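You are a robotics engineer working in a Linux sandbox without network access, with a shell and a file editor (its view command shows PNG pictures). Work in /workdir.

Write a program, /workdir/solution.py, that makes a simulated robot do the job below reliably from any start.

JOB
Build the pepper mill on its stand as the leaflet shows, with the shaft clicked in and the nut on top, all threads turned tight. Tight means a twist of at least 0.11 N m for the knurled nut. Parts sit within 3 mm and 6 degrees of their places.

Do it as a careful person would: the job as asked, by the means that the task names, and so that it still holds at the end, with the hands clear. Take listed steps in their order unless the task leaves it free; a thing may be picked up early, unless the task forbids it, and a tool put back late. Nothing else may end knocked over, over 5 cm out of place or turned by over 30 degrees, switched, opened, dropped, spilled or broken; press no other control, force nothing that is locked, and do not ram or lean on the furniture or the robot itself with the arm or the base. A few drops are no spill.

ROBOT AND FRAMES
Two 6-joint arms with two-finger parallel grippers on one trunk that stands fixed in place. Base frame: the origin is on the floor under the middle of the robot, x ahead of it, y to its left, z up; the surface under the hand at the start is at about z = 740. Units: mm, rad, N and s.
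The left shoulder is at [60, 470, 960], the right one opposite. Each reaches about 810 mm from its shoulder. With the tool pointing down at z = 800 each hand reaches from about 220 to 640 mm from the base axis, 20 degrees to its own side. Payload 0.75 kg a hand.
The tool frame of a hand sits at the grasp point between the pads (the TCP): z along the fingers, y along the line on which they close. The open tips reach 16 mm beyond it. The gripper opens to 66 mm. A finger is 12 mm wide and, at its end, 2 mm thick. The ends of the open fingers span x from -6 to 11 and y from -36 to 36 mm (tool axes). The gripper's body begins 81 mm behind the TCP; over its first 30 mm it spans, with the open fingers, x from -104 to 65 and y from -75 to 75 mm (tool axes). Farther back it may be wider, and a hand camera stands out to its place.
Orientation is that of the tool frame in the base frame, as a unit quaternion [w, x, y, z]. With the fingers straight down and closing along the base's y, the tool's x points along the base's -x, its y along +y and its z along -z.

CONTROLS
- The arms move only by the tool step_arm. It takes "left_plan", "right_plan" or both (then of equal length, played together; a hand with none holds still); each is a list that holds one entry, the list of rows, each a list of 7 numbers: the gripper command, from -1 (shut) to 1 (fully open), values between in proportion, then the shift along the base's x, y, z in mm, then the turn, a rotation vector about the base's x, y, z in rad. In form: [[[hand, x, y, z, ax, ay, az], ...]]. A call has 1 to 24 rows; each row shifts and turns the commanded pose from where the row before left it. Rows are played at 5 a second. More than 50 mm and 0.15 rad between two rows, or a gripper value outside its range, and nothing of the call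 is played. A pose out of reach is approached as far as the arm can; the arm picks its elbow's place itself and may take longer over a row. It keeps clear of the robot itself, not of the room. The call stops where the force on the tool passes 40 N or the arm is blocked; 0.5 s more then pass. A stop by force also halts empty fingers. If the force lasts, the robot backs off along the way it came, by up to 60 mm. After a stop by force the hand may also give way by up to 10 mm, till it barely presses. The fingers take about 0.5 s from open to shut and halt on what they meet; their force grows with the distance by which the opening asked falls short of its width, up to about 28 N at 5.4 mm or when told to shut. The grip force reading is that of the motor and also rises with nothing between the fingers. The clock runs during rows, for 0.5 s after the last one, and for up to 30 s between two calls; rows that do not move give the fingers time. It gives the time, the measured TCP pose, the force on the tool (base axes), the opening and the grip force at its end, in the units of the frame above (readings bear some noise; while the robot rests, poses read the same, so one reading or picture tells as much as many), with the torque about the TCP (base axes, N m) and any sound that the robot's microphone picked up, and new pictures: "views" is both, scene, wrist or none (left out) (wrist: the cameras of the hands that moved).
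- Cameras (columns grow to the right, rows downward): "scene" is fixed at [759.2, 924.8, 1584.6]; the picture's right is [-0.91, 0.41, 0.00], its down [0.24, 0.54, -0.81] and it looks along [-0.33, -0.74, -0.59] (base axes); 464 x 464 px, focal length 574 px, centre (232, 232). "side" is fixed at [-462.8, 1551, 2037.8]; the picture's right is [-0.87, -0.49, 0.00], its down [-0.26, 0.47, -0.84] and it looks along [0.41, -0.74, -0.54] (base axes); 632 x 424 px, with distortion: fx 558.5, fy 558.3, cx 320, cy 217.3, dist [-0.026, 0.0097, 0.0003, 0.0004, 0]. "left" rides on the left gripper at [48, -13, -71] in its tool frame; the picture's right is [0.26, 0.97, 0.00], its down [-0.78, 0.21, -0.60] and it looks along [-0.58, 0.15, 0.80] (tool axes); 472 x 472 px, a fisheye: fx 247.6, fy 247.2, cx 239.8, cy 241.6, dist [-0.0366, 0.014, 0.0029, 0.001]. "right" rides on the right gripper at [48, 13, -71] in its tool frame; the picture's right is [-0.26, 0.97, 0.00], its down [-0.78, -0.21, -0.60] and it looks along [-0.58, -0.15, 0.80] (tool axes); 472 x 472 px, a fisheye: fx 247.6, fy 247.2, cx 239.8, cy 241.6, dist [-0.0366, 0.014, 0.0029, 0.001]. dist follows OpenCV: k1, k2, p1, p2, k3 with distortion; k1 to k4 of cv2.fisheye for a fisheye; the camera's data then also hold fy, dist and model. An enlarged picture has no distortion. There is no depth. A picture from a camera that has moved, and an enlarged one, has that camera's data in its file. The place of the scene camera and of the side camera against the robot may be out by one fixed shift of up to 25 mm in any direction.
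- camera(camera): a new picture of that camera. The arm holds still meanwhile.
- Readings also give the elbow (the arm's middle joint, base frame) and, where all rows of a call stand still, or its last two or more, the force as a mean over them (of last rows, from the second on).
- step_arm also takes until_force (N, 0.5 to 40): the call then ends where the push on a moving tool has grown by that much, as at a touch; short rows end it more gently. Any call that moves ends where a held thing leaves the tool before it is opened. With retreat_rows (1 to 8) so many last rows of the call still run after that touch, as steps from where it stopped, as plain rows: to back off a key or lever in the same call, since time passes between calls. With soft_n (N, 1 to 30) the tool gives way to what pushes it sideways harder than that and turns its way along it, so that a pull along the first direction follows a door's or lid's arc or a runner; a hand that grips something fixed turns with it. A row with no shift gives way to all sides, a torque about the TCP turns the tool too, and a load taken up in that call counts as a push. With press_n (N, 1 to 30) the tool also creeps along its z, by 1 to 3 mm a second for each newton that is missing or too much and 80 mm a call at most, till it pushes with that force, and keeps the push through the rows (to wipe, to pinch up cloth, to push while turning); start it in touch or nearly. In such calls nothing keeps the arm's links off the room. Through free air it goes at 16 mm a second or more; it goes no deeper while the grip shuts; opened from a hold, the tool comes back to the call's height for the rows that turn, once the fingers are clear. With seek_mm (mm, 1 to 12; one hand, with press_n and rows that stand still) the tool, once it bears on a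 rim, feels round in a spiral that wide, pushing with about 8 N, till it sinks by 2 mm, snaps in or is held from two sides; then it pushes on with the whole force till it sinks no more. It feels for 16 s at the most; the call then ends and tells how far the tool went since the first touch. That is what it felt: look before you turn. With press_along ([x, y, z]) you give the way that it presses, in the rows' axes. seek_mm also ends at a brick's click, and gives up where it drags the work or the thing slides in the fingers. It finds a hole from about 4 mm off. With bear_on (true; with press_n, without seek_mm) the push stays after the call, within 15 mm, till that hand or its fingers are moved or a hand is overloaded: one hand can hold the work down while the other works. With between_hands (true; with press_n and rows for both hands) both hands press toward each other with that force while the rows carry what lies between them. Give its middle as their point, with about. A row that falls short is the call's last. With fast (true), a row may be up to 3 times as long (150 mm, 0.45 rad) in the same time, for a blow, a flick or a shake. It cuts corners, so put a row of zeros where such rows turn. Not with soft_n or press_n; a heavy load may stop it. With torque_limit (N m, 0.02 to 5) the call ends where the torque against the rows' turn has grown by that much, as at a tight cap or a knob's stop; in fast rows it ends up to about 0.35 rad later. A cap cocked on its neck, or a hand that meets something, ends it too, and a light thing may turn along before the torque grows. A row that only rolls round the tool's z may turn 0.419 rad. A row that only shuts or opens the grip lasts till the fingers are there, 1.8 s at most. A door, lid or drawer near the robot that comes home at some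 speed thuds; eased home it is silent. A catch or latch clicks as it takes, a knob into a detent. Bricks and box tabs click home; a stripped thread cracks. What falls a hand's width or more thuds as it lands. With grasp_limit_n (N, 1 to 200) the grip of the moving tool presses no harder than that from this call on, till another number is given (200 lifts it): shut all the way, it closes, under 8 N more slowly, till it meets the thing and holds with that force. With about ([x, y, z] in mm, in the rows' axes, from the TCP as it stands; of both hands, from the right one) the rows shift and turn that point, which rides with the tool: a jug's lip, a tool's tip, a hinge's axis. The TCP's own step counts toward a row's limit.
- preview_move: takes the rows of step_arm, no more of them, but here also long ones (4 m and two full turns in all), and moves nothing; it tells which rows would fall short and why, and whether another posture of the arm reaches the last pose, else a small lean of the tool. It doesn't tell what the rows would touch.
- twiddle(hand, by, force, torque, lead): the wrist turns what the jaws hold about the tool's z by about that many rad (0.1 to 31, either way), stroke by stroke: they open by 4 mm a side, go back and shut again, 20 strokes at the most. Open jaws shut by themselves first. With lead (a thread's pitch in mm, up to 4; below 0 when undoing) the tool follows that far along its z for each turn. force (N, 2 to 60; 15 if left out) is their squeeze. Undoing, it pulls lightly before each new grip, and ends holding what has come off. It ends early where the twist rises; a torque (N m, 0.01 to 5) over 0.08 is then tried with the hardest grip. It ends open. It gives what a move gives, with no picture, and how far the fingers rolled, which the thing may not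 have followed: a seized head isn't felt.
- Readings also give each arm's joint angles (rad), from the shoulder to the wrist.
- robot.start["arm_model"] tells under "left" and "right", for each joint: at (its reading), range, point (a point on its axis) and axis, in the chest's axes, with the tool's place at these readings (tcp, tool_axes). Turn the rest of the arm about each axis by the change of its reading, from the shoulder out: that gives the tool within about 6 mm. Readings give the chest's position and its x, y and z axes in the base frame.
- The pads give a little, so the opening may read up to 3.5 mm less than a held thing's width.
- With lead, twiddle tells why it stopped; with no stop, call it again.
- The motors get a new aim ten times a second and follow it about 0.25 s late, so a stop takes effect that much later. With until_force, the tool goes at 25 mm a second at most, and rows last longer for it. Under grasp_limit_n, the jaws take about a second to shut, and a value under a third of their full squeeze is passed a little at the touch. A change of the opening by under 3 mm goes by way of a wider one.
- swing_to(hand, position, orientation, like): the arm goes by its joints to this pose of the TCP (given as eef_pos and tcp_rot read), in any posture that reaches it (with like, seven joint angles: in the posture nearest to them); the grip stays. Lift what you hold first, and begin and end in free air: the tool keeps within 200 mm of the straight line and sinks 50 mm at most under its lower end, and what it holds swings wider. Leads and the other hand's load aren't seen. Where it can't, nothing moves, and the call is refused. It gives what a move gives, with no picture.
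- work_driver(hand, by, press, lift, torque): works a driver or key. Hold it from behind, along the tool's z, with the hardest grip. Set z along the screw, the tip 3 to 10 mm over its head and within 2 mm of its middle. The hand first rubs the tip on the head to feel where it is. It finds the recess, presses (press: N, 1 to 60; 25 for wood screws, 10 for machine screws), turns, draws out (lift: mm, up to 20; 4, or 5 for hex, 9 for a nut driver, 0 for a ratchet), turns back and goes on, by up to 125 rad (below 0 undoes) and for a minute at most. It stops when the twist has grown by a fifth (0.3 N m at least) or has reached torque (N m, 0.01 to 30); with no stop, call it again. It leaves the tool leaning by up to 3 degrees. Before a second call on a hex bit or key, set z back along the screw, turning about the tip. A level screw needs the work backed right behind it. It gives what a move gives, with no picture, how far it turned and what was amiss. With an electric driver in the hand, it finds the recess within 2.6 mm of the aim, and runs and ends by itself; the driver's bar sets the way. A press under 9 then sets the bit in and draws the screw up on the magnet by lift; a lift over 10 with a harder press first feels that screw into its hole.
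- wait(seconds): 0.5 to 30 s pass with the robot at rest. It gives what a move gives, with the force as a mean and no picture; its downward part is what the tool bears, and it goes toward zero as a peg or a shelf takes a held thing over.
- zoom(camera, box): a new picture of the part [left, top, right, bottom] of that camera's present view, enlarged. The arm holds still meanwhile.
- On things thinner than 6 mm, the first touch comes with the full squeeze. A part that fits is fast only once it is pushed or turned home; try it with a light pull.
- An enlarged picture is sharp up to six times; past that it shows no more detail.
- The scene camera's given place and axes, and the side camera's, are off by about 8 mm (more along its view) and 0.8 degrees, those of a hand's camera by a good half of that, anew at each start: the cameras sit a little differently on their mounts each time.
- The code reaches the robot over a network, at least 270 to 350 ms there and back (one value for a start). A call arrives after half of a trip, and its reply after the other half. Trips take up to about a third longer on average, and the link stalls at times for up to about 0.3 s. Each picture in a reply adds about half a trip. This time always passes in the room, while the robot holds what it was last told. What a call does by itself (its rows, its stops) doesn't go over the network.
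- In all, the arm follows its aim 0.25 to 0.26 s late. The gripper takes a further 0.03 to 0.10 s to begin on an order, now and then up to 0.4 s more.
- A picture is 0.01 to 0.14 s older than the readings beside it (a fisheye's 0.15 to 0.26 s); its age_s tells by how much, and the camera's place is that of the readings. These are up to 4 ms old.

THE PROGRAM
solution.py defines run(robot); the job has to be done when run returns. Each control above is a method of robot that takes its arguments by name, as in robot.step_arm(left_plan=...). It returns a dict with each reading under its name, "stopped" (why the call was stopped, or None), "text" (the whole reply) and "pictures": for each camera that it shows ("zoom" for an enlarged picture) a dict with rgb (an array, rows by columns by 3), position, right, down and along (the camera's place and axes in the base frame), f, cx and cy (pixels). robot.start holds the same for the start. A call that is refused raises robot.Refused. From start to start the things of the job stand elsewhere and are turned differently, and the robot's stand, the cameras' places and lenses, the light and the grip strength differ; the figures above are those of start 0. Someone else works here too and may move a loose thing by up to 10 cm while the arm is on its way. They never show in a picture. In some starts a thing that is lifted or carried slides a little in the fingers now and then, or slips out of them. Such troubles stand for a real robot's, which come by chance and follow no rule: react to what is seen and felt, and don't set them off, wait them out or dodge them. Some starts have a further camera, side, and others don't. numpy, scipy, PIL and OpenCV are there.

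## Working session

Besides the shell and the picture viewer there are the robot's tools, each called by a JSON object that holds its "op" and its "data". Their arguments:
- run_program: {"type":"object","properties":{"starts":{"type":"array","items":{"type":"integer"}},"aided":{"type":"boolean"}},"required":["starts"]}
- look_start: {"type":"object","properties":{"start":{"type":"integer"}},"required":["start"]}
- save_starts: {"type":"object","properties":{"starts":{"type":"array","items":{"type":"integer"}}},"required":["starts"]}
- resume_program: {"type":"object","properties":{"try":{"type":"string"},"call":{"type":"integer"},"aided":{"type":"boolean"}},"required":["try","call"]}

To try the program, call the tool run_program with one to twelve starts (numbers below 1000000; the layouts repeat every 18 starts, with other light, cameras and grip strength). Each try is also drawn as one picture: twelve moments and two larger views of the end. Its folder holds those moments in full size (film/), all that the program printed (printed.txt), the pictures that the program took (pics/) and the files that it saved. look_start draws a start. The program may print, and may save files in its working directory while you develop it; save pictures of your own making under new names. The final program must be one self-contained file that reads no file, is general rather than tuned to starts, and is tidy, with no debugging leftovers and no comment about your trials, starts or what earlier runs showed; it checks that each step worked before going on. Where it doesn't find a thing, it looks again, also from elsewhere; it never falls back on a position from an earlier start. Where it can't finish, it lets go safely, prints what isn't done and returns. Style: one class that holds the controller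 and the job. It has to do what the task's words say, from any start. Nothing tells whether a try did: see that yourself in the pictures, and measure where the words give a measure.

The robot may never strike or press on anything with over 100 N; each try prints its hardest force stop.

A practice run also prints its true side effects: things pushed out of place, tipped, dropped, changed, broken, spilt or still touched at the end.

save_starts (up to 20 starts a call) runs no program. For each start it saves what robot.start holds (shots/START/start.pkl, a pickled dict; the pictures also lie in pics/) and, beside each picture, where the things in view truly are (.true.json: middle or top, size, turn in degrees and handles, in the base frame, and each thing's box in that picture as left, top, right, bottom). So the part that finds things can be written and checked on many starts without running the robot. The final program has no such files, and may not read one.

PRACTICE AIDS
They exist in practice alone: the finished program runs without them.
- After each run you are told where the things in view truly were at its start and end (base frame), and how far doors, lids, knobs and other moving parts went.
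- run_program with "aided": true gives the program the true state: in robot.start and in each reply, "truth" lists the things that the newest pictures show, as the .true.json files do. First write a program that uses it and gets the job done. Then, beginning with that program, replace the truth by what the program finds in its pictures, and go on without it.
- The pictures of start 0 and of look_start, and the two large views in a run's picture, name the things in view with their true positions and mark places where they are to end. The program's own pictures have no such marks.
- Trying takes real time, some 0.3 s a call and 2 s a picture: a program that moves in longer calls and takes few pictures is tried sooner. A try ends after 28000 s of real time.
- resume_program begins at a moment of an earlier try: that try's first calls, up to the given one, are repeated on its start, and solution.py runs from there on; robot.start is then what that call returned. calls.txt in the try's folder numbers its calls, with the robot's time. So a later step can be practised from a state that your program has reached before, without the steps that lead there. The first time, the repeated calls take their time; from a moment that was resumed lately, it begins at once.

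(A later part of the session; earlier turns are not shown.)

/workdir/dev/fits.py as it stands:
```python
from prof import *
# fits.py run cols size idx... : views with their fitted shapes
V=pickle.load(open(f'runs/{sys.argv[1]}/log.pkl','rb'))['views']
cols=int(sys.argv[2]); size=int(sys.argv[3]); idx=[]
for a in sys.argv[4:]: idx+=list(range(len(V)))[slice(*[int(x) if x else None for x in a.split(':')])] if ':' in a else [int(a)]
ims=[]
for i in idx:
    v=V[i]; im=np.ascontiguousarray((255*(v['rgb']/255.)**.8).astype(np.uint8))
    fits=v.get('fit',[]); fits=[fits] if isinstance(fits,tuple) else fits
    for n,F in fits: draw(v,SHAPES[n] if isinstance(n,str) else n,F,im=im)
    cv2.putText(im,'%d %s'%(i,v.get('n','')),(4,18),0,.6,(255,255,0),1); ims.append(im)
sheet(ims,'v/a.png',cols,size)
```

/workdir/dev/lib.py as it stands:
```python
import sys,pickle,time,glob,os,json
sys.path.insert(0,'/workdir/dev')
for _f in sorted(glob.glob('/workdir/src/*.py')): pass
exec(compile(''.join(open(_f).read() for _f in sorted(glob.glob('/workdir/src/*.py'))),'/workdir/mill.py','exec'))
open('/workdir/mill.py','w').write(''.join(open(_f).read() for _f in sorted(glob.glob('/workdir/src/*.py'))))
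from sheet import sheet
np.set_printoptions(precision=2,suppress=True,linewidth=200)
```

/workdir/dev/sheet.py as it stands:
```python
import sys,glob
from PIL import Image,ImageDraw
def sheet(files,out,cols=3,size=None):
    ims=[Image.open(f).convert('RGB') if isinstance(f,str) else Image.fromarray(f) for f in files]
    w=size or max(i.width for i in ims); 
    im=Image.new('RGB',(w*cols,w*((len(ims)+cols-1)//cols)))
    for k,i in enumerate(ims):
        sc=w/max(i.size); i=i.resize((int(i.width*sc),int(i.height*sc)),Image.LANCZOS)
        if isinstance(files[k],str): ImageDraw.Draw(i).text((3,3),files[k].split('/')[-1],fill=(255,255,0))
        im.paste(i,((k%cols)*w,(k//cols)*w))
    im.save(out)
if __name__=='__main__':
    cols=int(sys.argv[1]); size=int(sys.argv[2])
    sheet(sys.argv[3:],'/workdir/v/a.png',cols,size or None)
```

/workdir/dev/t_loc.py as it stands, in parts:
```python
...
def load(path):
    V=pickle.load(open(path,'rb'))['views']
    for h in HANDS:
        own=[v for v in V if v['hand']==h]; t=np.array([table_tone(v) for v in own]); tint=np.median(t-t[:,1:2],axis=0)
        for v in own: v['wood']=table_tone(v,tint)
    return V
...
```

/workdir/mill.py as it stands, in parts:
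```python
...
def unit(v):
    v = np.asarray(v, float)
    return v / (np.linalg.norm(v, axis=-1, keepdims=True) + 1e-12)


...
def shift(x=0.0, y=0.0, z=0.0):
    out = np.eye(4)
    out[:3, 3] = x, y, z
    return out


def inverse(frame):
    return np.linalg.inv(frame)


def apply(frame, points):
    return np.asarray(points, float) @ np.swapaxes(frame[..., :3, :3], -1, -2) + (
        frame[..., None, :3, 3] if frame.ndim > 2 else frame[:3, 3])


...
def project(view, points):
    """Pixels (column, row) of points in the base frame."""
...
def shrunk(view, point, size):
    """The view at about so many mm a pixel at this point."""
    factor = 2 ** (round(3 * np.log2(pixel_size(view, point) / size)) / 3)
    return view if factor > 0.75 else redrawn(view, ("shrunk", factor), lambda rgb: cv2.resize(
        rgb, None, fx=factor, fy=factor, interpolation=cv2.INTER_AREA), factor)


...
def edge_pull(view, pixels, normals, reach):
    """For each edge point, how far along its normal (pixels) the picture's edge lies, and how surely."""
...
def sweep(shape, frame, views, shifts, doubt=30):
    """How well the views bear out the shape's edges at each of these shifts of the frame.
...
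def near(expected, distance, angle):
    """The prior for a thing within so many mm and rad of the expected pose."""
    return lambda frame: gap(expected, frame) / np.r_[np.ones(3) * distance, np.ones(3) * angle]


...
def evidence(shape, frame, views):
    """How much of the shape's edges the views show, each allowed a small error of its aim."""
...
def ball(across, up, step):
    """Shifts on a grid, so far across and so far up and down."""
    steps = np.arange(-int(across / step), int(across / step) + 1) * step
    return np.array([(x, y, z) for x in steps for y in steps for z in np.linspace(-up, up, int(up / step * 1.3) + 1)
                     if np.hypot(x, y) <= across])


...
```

```bash
cd /workdir && grep "sight" runs/019_start16/log.txt; python3 - <<'E'
import sys; sys.path.insert(0,'dev')
from lib import *
V=pickle.load(open('runs/019_start16/log.pkl','rb'))['views']
print(' '.join(str(i) for i,v in enumerate(V) if 'blockers' in v))
open('/tmp/idx','w').write(' '.join(str(i) for i,v in enumerate(V) if 'blockers' in v))
E
rm v/a.png; python3 dev/fits.py 019_start16 6 300 $(cat /tmp/idx)
```

```text
[36 52s] sight [-0.11  0.02 -1.25  0.01  0.   -0.29] 0.83 0.16
[69 104s] sight [ 0.73  0.62  0.94  0.   -0.    0.25] 0.74 0.25
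[110 172s] sight [-0.06 -0.07  0.36 -0.01  0.01 -0.21] 0.72 0.26
[152 243s] sight [-5.61 -0.34 -0.01 -0.    0.   -0.  ] 0.31 0.11
[195 309s] sight [ 0.6   1.39  3.95 -0.    0.   -0.07] 0.29 0.07
[238 386s] sight [-5.18 -1.34  2.13 -0.    0.   -0.04] 0.10 0.03
[284 460s] sight [ 0.01 -0.21 -2.29  0.   -0.    0.02] 0.30 0.11
[324 525s] sight [-3.26 -2.1  -4.86  0.   -0.   -0.01] 0.08 0.02
[371 600s] sight [-0.13 -0.13 -2.04  0.01 -0.   -0.6 ] 0.22 0.07
7 8 15 16 23 24 31 32 39 40 47 48 55 56 63 64 71 72
```

View /workdir/v/a.png

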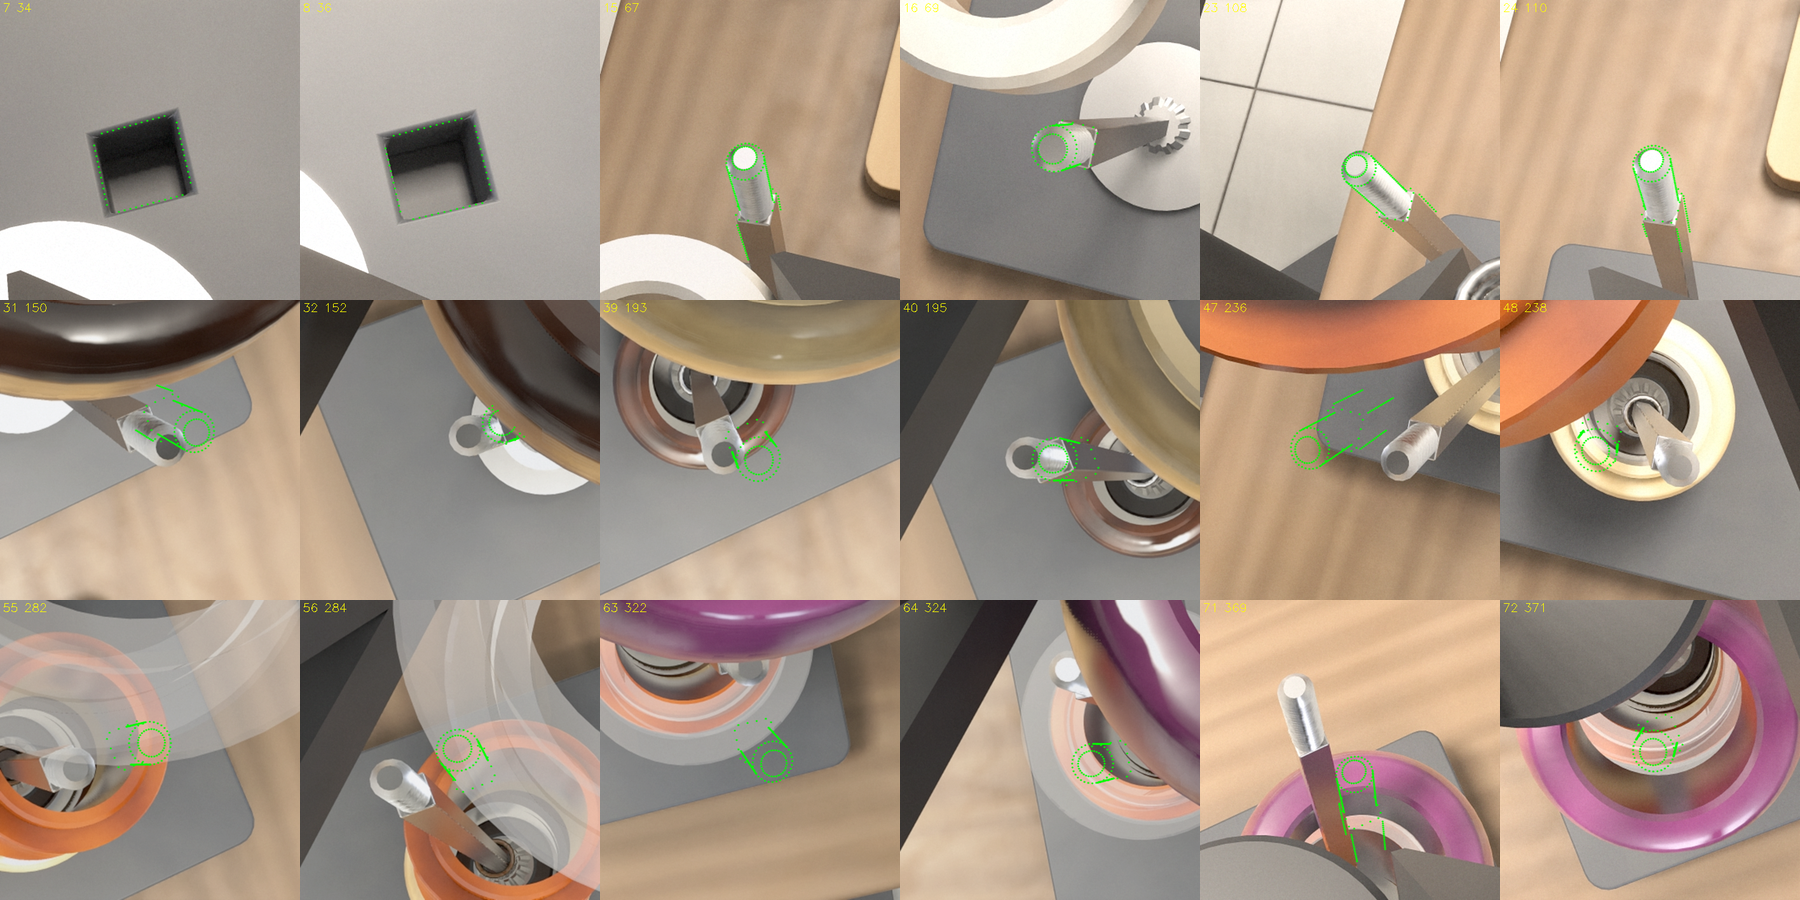

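```bash
cd /workdir && cat > dev/t_tip.py <<'E'
from prof import *
V=pickle.load(open('runs/019_start16/log.pkl','rb'))['views']
idx=[i for i,v in enumerate(V) if 'blockers' in v][2:]
F0=V[idx[0]]['fit'][0][1]
for a,b in zip(idx[::2],idx[1::2]):
    views=[V[a],V[b]]
    for v in views:
        for k in [k for k in v if not isinstance(k,str)]: del v[k]
    tip=apply(F0,[0,0,220]); shifts=ball(9,4,.4); t=time.time()
    sc=sweep(TIP,F0,[shrunk(v,tip,.25) for v in views],shifts)
    out=[]
    for n in range(3):
        k=sc.argmax(); F,share=fit(TIP,shift(*shifts[k])@F0,views,near(F0,5,np.array([.0005,.0005,.01])),(.8,.6,.4,.3,.2,.2),slack=.0005)
        out.append('%s %.2f sh %.2f ev %.2f'%(gap(F0,F)[:3].round(1),sc[k],share,evidence(TIP,F,views))); sc[np.linalg.norm((shifts-shifts[k])[:,:2],axis=1)<2]=-1
    t_=V[a]['truth']['mill shaft']
    print(a,V[a]['hand'],' | '.join(out),t_['centre'],t_['tilt'])
E
python3 dev/t_tip.py
```

```text
15 right [-0.  0. -0.] 0.40 sh 0.74 ev 0.25 | [-0.  0. -0.] 0.38 sh 0.74 ev 0.25 | [-0.  0. -0.] 0.31 sh 0.74 ev 0.25 [368.0, 14.0, 862.0] 0
23 right [-0.1 -0.1  0.4] 0.45 sh 0.72 ev 0.26 | [-0.1 -0.1  0.4] 0.39 sh 0.72 ev 0.26 | [-0.1 -0.1  0.4] 0.26 sh 0.72 ev 0.26 [368.0, 14.0, 862.0] 0
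31 left [-1.8 -0.  -0.4] 0.44 sh 0.69 ev 0.24 | [-5.5 -0.3 -1.4] 0.42 sh 0.32 ev 0.10 | [-6.3  1.8 -5.5] 0.29 sh 0.11 ev 0.03 [368.0, 15.0, 863.0] 0
39 left [-4.3 -0.9 -2.5] 0.50 sh 0.28 ev 0.09 | [-5.2  0.5  1.6] 0.37 sh 0.32 ev 0.08 | [-1.5 -0.5  0.3] 0.36 sh 0.80 ev 0.29 [368.0, 14.0, 862.0] 0
47 right [ 0.1 -0.1 -0.2] 0.38 sh 0.68 ev 0.24 | [-0.  -0.6 -1.4] 0.36 sh 0.53 ev 0.19 | [-2.3 -3.9 -7.3] 0.25 sh 0.26 ev 0.08 [368.0, 14.0, 862.0] 0
55 left [-4.2 -2.9 -7. ] 0.39 sh 0.36 ev 0.14 | [-5.2  0.6  2.6] 0.29 sh 0.36 ev 0.12 | [-1.4 -0.6 -0.9] 0.26 sh 0.77 ev 0.28 [368.0, 14.0, 862.0] 0
63 left [-3.4 -3.9 -8.4] 0.32 sh 0.24 ev 0.05 | [-4.2 -5.6  2. ] 0.24 sh 0.16 ev 0.05 | [-2.6 -2.4 -8.2] 0.20 sh 0.53 ev 0.15 [368.0, 14.0, 862.0] 0
71 right [ 1.1  0.6 -3.4] 0.45 sh 0.66 ev 0.13 | [  7.4   0.5 -15.9] 0.44 sh 0.44 ev 0.09 | [ 10.6   0.4 -28.7] 0.36 sh 0.43 ev 0.07 [368.0, 14.0, 862.0] 0
```

```bash
cd /workdir && grep "^\[1[012][0-9] " runs/019_start16/log.txt | cut -c1-200; grep "^\[2[34][0-9] " runs/019_start16/log.txt | grep "above\|sight"; rm v/a.png; python3 dev/fits.py 019_start16 6 300 18:23 25 26:31 33 42:47 49 66:71 73
```

```text
[100 158s] at grip right [ 396.9 -139.2  757.5] [-0.4  0.8  0.6  0.4 -0.  -0. ] F [-0.7, -0.9, 3.6] M [0.07, 0.03, 0.12] o 26.9 0.0
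[101 159s] shut right [ 396.8 -141.   757.4] [-0.5 -1.   0.5 -0.2  0.  -0.3] F [-1.2, -0.9, 7.1] M [0.29, 0.85, -0.07] o 10.8 33.2
[102 161s] lifted right [ 395.8 -142.6  799.8]  F [4.2, 7.6, -7.3] M [0.21, 0.07, 0.21] o 10.8 32.5
[103 161s] in hand spring [-1.15 -0.89 -0.33  0.08 -0.13  0.01] 0.81 0.09
[103 161s] CHECKPOINT held_spring
[107 169s] in hand spring [ 0.7   0.04  0.03  0.04  0.03 -0.  ] 0.80 0.06
[110 172s] sight [-0.06 -0.07  0.36 -0.01  0.01 -0.21] 0.72 0.26
[116 180s] above spring [ -0.2   0.2 192.4  -0.2  -0.    0.3] F [8.9, 9.0, -1.1] o 10.8 true [ -1.    1.  195.5] tilt 6 yaw 44.0
[117 182s] lower 184 spring [ -0.5  -0.2 183.6  -0.   -0.3   0.3] F [5.0, 3.9, 2.9] o 10.8 true [ -1.    1.  187.5] tilt 6 yaw 44.0
[118 184s] lower 178 spring [ -1.1  -0.3 176.2  -0.1   0.    0.2] F [-0.6, 1.1, 3.3] o 10.8 true [ -1.    1.  179.5] tilt 6 yaw 44.0
[119 186s] lower 169 spring [ -0.7  -0.1 168.3   0.    0.2   0.3] F [2.9, 1.4, 5.5] o 10.8 true [ -1.    1.  171.5] tilt 6 yaw 44.0
[120 190s] step_arm ['heard: pop']
[120 190s] lower 12 spring [-0.4 -0.9 11.8 -0.1  0.1 -0.2] F [-0.1, -1.5, 4.0] o 10.8 true [ 0.   0.  15.5] tilt 4 yaw 43.0
[122 193s] down spring [ 0.8  0.4 -3.4 -0.1  0.1 -0. ] F [-8.2, -11.1, 4.5] o 10.8 true [ 1.   1.  -0.5] tilt 4 yaw 44.0
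[123 199s] home spring [ 0.5  0.4 -3.2  0.1  0.1 -0. ] F [-3.8, -3.0, -0.1] o 10.8 true [0.  1.  0.5] tilt 4 yaw 43.0
[127 204s] left [('stand', [368.0, 14.0, 751.0], 0), ('ring', [368.0, 15.0, 774.0], 0), ('spring', [369.0, 15.0, 792.0], 0)]
[127 204s] CHECKPOINT put_spring
[238 386s] sight [-5.18 -1.34  2.13 -0.    0.   -0.04] 0.10 0.03
[246 397s] above waist [ -0.3  -1.5 154.1  -0.5   0.2  -0. ] F [-9.5, -9.8, -2.2] o 45.1 true [ -9.  -1. 165.] tilt 3 yaw 161.0
```

View /workdir/v/a.png

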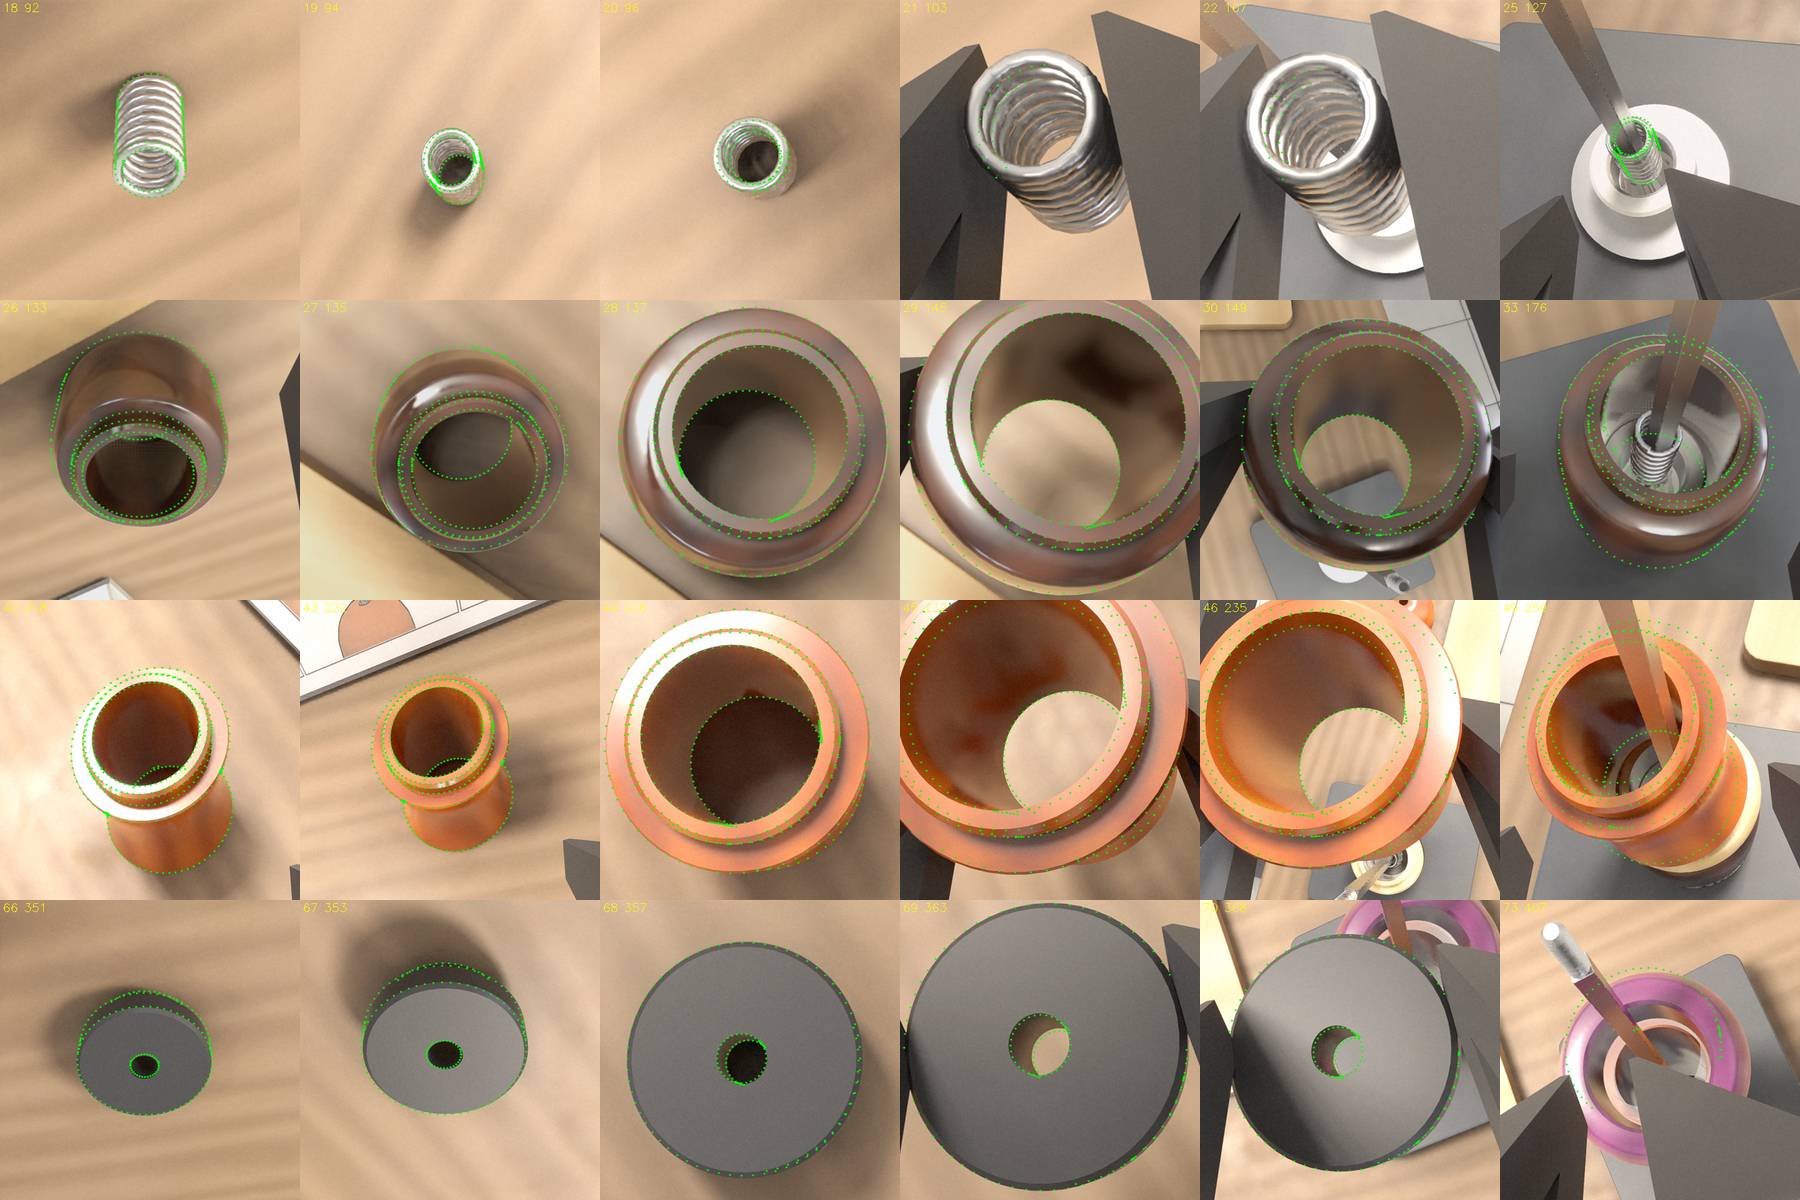

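```bash
cd /workdir && cat dev/prof.py | head -30; cat > dev/t_fing2.py <<'E'
from prof import *
ims=[]
for st,h in((9,'right'),(16,'left')):
    V=pickle.load(open(f'runs/013_start{st}/log.pkl','rb'))['views'][:22]; V=[v for v in V if v['hand']==h]
    m=np.mean([v['rgb'].astype(float) for v in V],0); v=V[0]; k=4
    im=cv2.resize((255*(m/255.)**.6).astype(np.uint8),None,fx=k,fy=k,interpolation=cv2.INTER_CUBIC)
    for s in(-1,1):
        P=np.array([[-6,0,16],[11,0,16],[11,2,16],[-6,2,16],[-19.5,0,-62],[28.5,0,-62],[28.5,25,-62],[-19.5,25,-62]],float); P[:,1]=s*(P[:,1]+33)
        P=apply(v['tool'],P)
        for a,b in [(0,1),(1,2),(0,4),(1,5),(2,6)]:
            for p in (project(v,np.linspace(P[a],P[b],30))+.5)*k-.5: cv2.circle(im,tuple(np.round(p).astype(int)),1,(0,255,0),-1)
    ims.append(im[660:1460])
cv2.imwrite('v/a.png',np.vstack(ims)[...,::-1])
E
rm v/a.png; python3 dev/t_fing2.py
```

```text
import sys; sys.path.insert(0,'/workdir/dev')
from lib import *
def draw(v,shape,frame,k=1,color=(0,255,0),im=None):
    if im is None: im=cv2.resize((255*(v['rgb']/255.)**.75).astype(np.uint8),None,fx=k,fy=k,interpolation=cv2.INTER_CUBIC)
    P,px,n=visible_edges(shape,frame,v)
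    for p in (px+.5)*k-.5: cv2.circle(im,tuple(np.round(p*8).astype(int).tolist()),7,color,-1,cv2.LINE_AA,3)
    return im
G={
'foot':[16.7,0,27.5,0,28,4,28.1,14,28.2,25,27.4,32,25.7,35,23.5,36,20.3,36,20.3,40,19.3,41,16.7,41],
'band':[16.5,5,21,5,21,0,25,0,26.8,3,27.5,7,26.8,11,25,14,20.5,14,20.5,18.2,19.7,19,16.5,19],
'waist':[16.5,5,21,5,21,0,26.5,0,24.3,10,23.3,22.5,24.3,35,26.5,45,20.5,45,20.5,49.2,19.7,50,16.5,50],
'window':[16.5,5,21,5,21,0,27,0,27,24,20.5,24,20.5,29,16.5,29],
'shoulder':[16.5,5,21,5,21,0,26.5,0,27.7,5,28,10,27,18,25,25,23,29,21.5,30,16.5,30],
'head':[4,5,14,5,14,0,21,0,25.5,7,27.7,14,28,20,26.3,28,22.5,35,17,41,10,44.7,4,46],
'bush':[4,0,16.2,0,16.2,9,19.5,9,19.5,15.5,19,16,4,16],
'plate':[3,0,13,0,13,3,6.5,3,6.5,12,3,12],
'nut':[2.5,0,11,0,11,12,9,15.5,5,17.3,0,18,0,10,2.5,10],
'ring':[9,0,15,0,16,1,16,13,15,14,10,14,9,13],
'spring':[4.4,0,6,0,6,22,4.4,22],
}
IDX={'foot':[0,1,2,3],'shoulder':[4,5,6,7,8],'window':[9,10,11,12,13],'head':[14],'waist':[19,20,21,22],'nut':[23,24,25,26],'band':[28,29,31],'plate':[36,37,38],'bush':[39,40,41],'spring':[49,50,51,52],'ring':[53,54,55,56]}
def mk(n,o): return solid(o,clear=n=='window',plain=(5,) if n=='plate' else ())
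def small(v,k):
    w=dict(v); w.pop('slopes',0); w.pop('maps',0); w['rgb']=cv2.resize(v['rgb'],None,fx=1/k,fy=1/k,interpolation=cv2.INTER_AREA)
    for key in('f','fy','cx','cy'):
        if key in w: w[key]=v[key]/k
    return w
def start(n,sh,views):
    c=np.array(views[0]['truth'][views[0]['name']]['centre']); best=(-1,)
    g=np.arange(-12,12.1,1); S=np.array([(x,y,z) for x in g for y in g for z in(-2,0,2)])
```

View /workdir/v/a.png

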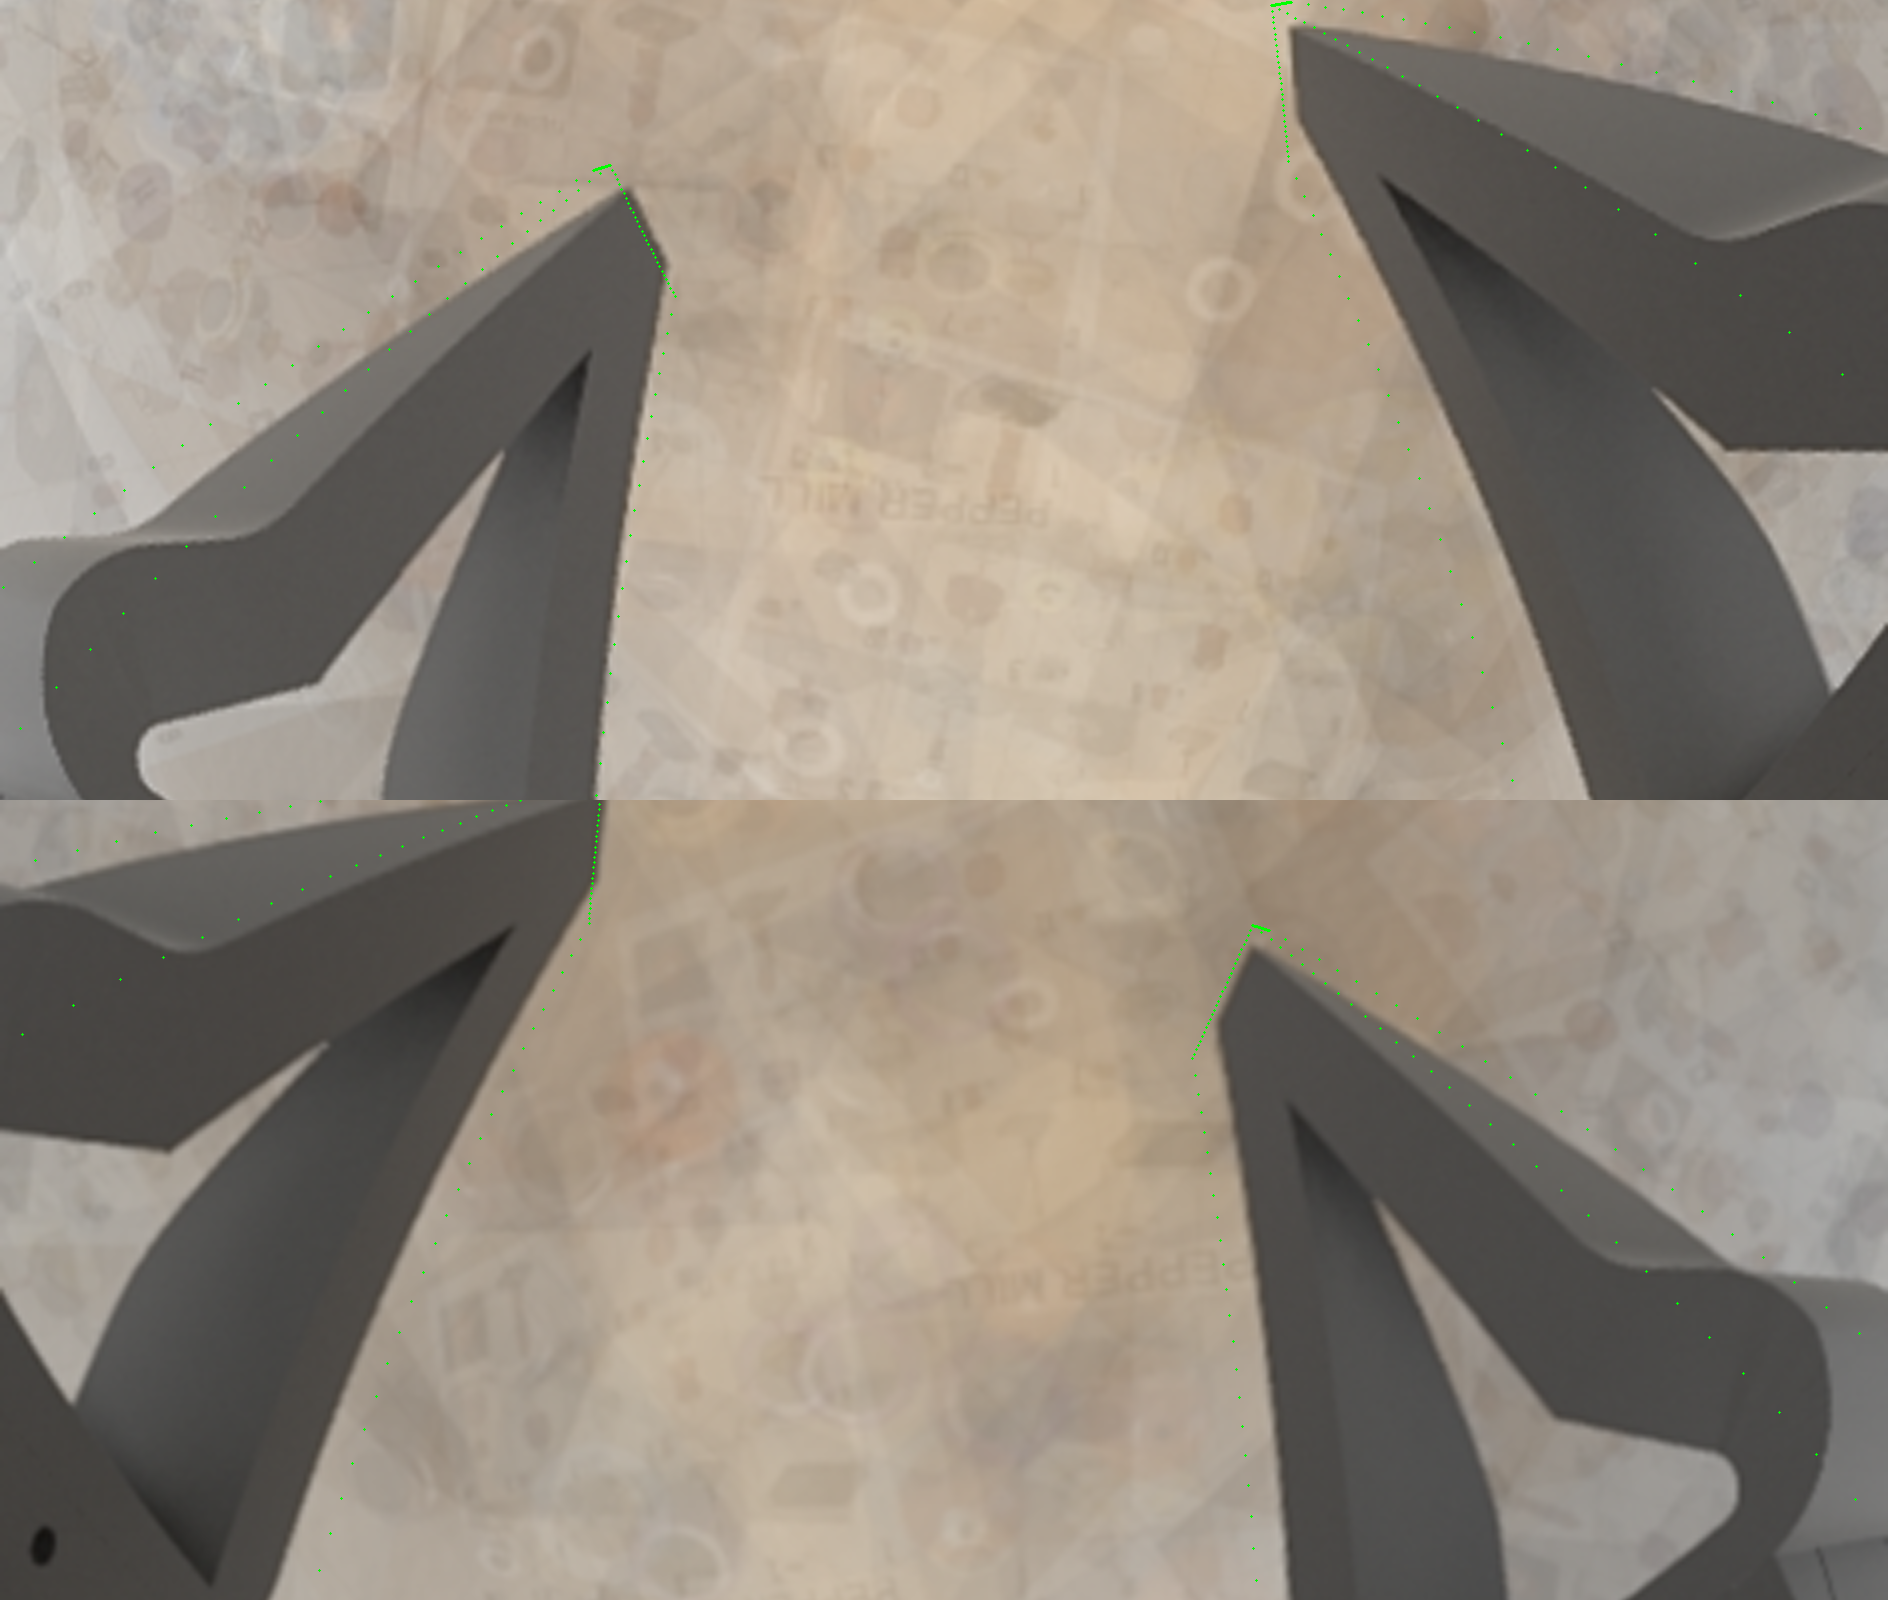

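```bash
cd /workdir && cat > dev/t_fing3.py <<'E'
from prof import *
A=[]
for st in (0,1,5,7,8,9,11,16):
    V=pickle.load(open(f'runs/013_start{st}/log.pkl','rb'))['views'][:22]
    for h in HANDS:
        W=[v for v in V if v['hand']==h]; v={k:x for k,x in W[0].items() if isinstance(k,str) and k not in('slopes','maps')}
        v['rgb']=np.mean([w['rgb'] for w in W],0).astype(np.float32); v['frame']=inverse(v['tool'])@v['frame']; v['st']=st; A.append(v)
def wires(g,o):
    xt,xb,zt,st,sb,y0,yo,so,xa,za,sa,sc=g
    out=[]
    for s in(1,-1):
        L=[((xt,0,zt),(xb,0,zt)),((xt,0,zt),(xt+st*35,0,zt-35)),((xt,yo,zt),(xt+st*35,yo+so*35,zt-35)),((xb,0,zt),(xb-sb*45,0,zt-45))]
        for a,b in L:
            a,b=np.array(a,float),np.array(b,float)
            for p in(a,b): p[1]=s*(p[1]+o/2+y0)
            P=a+(b-a)*np.linspace(.12,.88,14)[:,None]; out.append(np.hstack([P,np.tile(unit(b-a),(14,1))]))
    return np.vstack(out)
g=np.array([8.5,-3.5,16,.25,.2,0,1.5,.25,0,0,0,0.]); T=np.zeros((len(A),3))
for reach in (5,4,3,2.5,2,1.5,1.2,1,1,1):
    J=[];R=[]
    for n,v in enumerate(A):
        def px(g,t): return project(v,wires(g,v['opening'])[:,:3]+t)
        W=wires(g,v['opening']); p=px(g,T[n]); al=unit(project(v,W[:,:3]+T[n]+.05*W[:,3:])-p); nr=al[:,::-1]*[1,-1]
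        off,sure=edge_pull(v,p,nr,reach); j=np.zeros((len(p),12+T.size))
        for k in range(8): j[:,k]=((px(g+np.eye(12)[k]*.001,T[n])-p)*nr).sum(1)/.001
        for k in range(3): j[:,12+3*n+k]=((px(g,T[n]+np.eye(3)[k]*.001)-p)*nr).sum(1)/.001
        w=np.sqrt(sure)/.3; J.append(j*w[:,None]); R.append(off*w)
    pr=np.diag(np.r_[[.1,.1,.1,1,1,10,.3,1,1,1,1,1],np.ones(T.size)/1.5]); J.append(pr); R.append(-np.r_[np.zeros(5),g[5]*10,np.zeros(6),T.ravel()/1.5])
    d=np.linalg.lstsq(np.vstack(J),np.concatenate(R),rcond=None)[0]; g=g+d[:12]; T=T+d[12:].reshape(-1,3)
print(g[:8].round(3).tolist(),np.std(np.concatenate(R[:-1]))*.3)
for v,t in zip(A,T): print(v['st'],v['hand'],t.round(1),end='; ')
ims=[]
for n in(11,14):
    v=A[n];k=4; im=cv2.resize((255*(v['rgb']/255.)**.6).astype(np.uint8),None,fx=k,fy=k,interpolation=cv2.INTER_CUBIC)
    for p in (project(v,wires(g,v['opening'])[:,:3]+T[n])+.5)*k-.5: cv2.circle(im,tuple(np.round(p).astype(int)),2,(0,255,0),-1)
    ims.append(im[600:1200])
cv2.imwrite('v/a.png',cv2.resize(np.vstack(ims)[...,::-1],None,fx=.7,fy=.7,interpolation=cv2.INTER_AREA))
E
rm v/a.png; python3 dev/t_fing3.py
```

```text
[9.327, -0.948, 14.785, 0.213, 0.209, 0.015, -0.814, 0.405] 0.48076247014618734
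0 left [-0.8  0.2 -0.3]; 0 right [ 0.3  1.9 -0.2]; 1 left [-0.2 -0.   1.2]; 1 right [-0.6  1.3  0.2]; 5 left [ 0.7  0.6 -0.8]; 5 right [-0.4  1.4 -0.3]; 7 left [ 0.7 -0.5 -0.8]; 7 right [ 0.4  1.4 -0.6]; 8 left [0.5 1.  1.9]; 8 right [ 0.7  1.  -0.5]; 9 left [-0.4  0.2 -0.6]; 9 right [-0.1  1.8  0.2]; 11 left [-0.1  0.9  0. ]; 11 right [-0.4  0.5  0.5]; 16 left [0.4 0.4 0.7]; 16 right [-0.8  0.9 -0.7]; 
```

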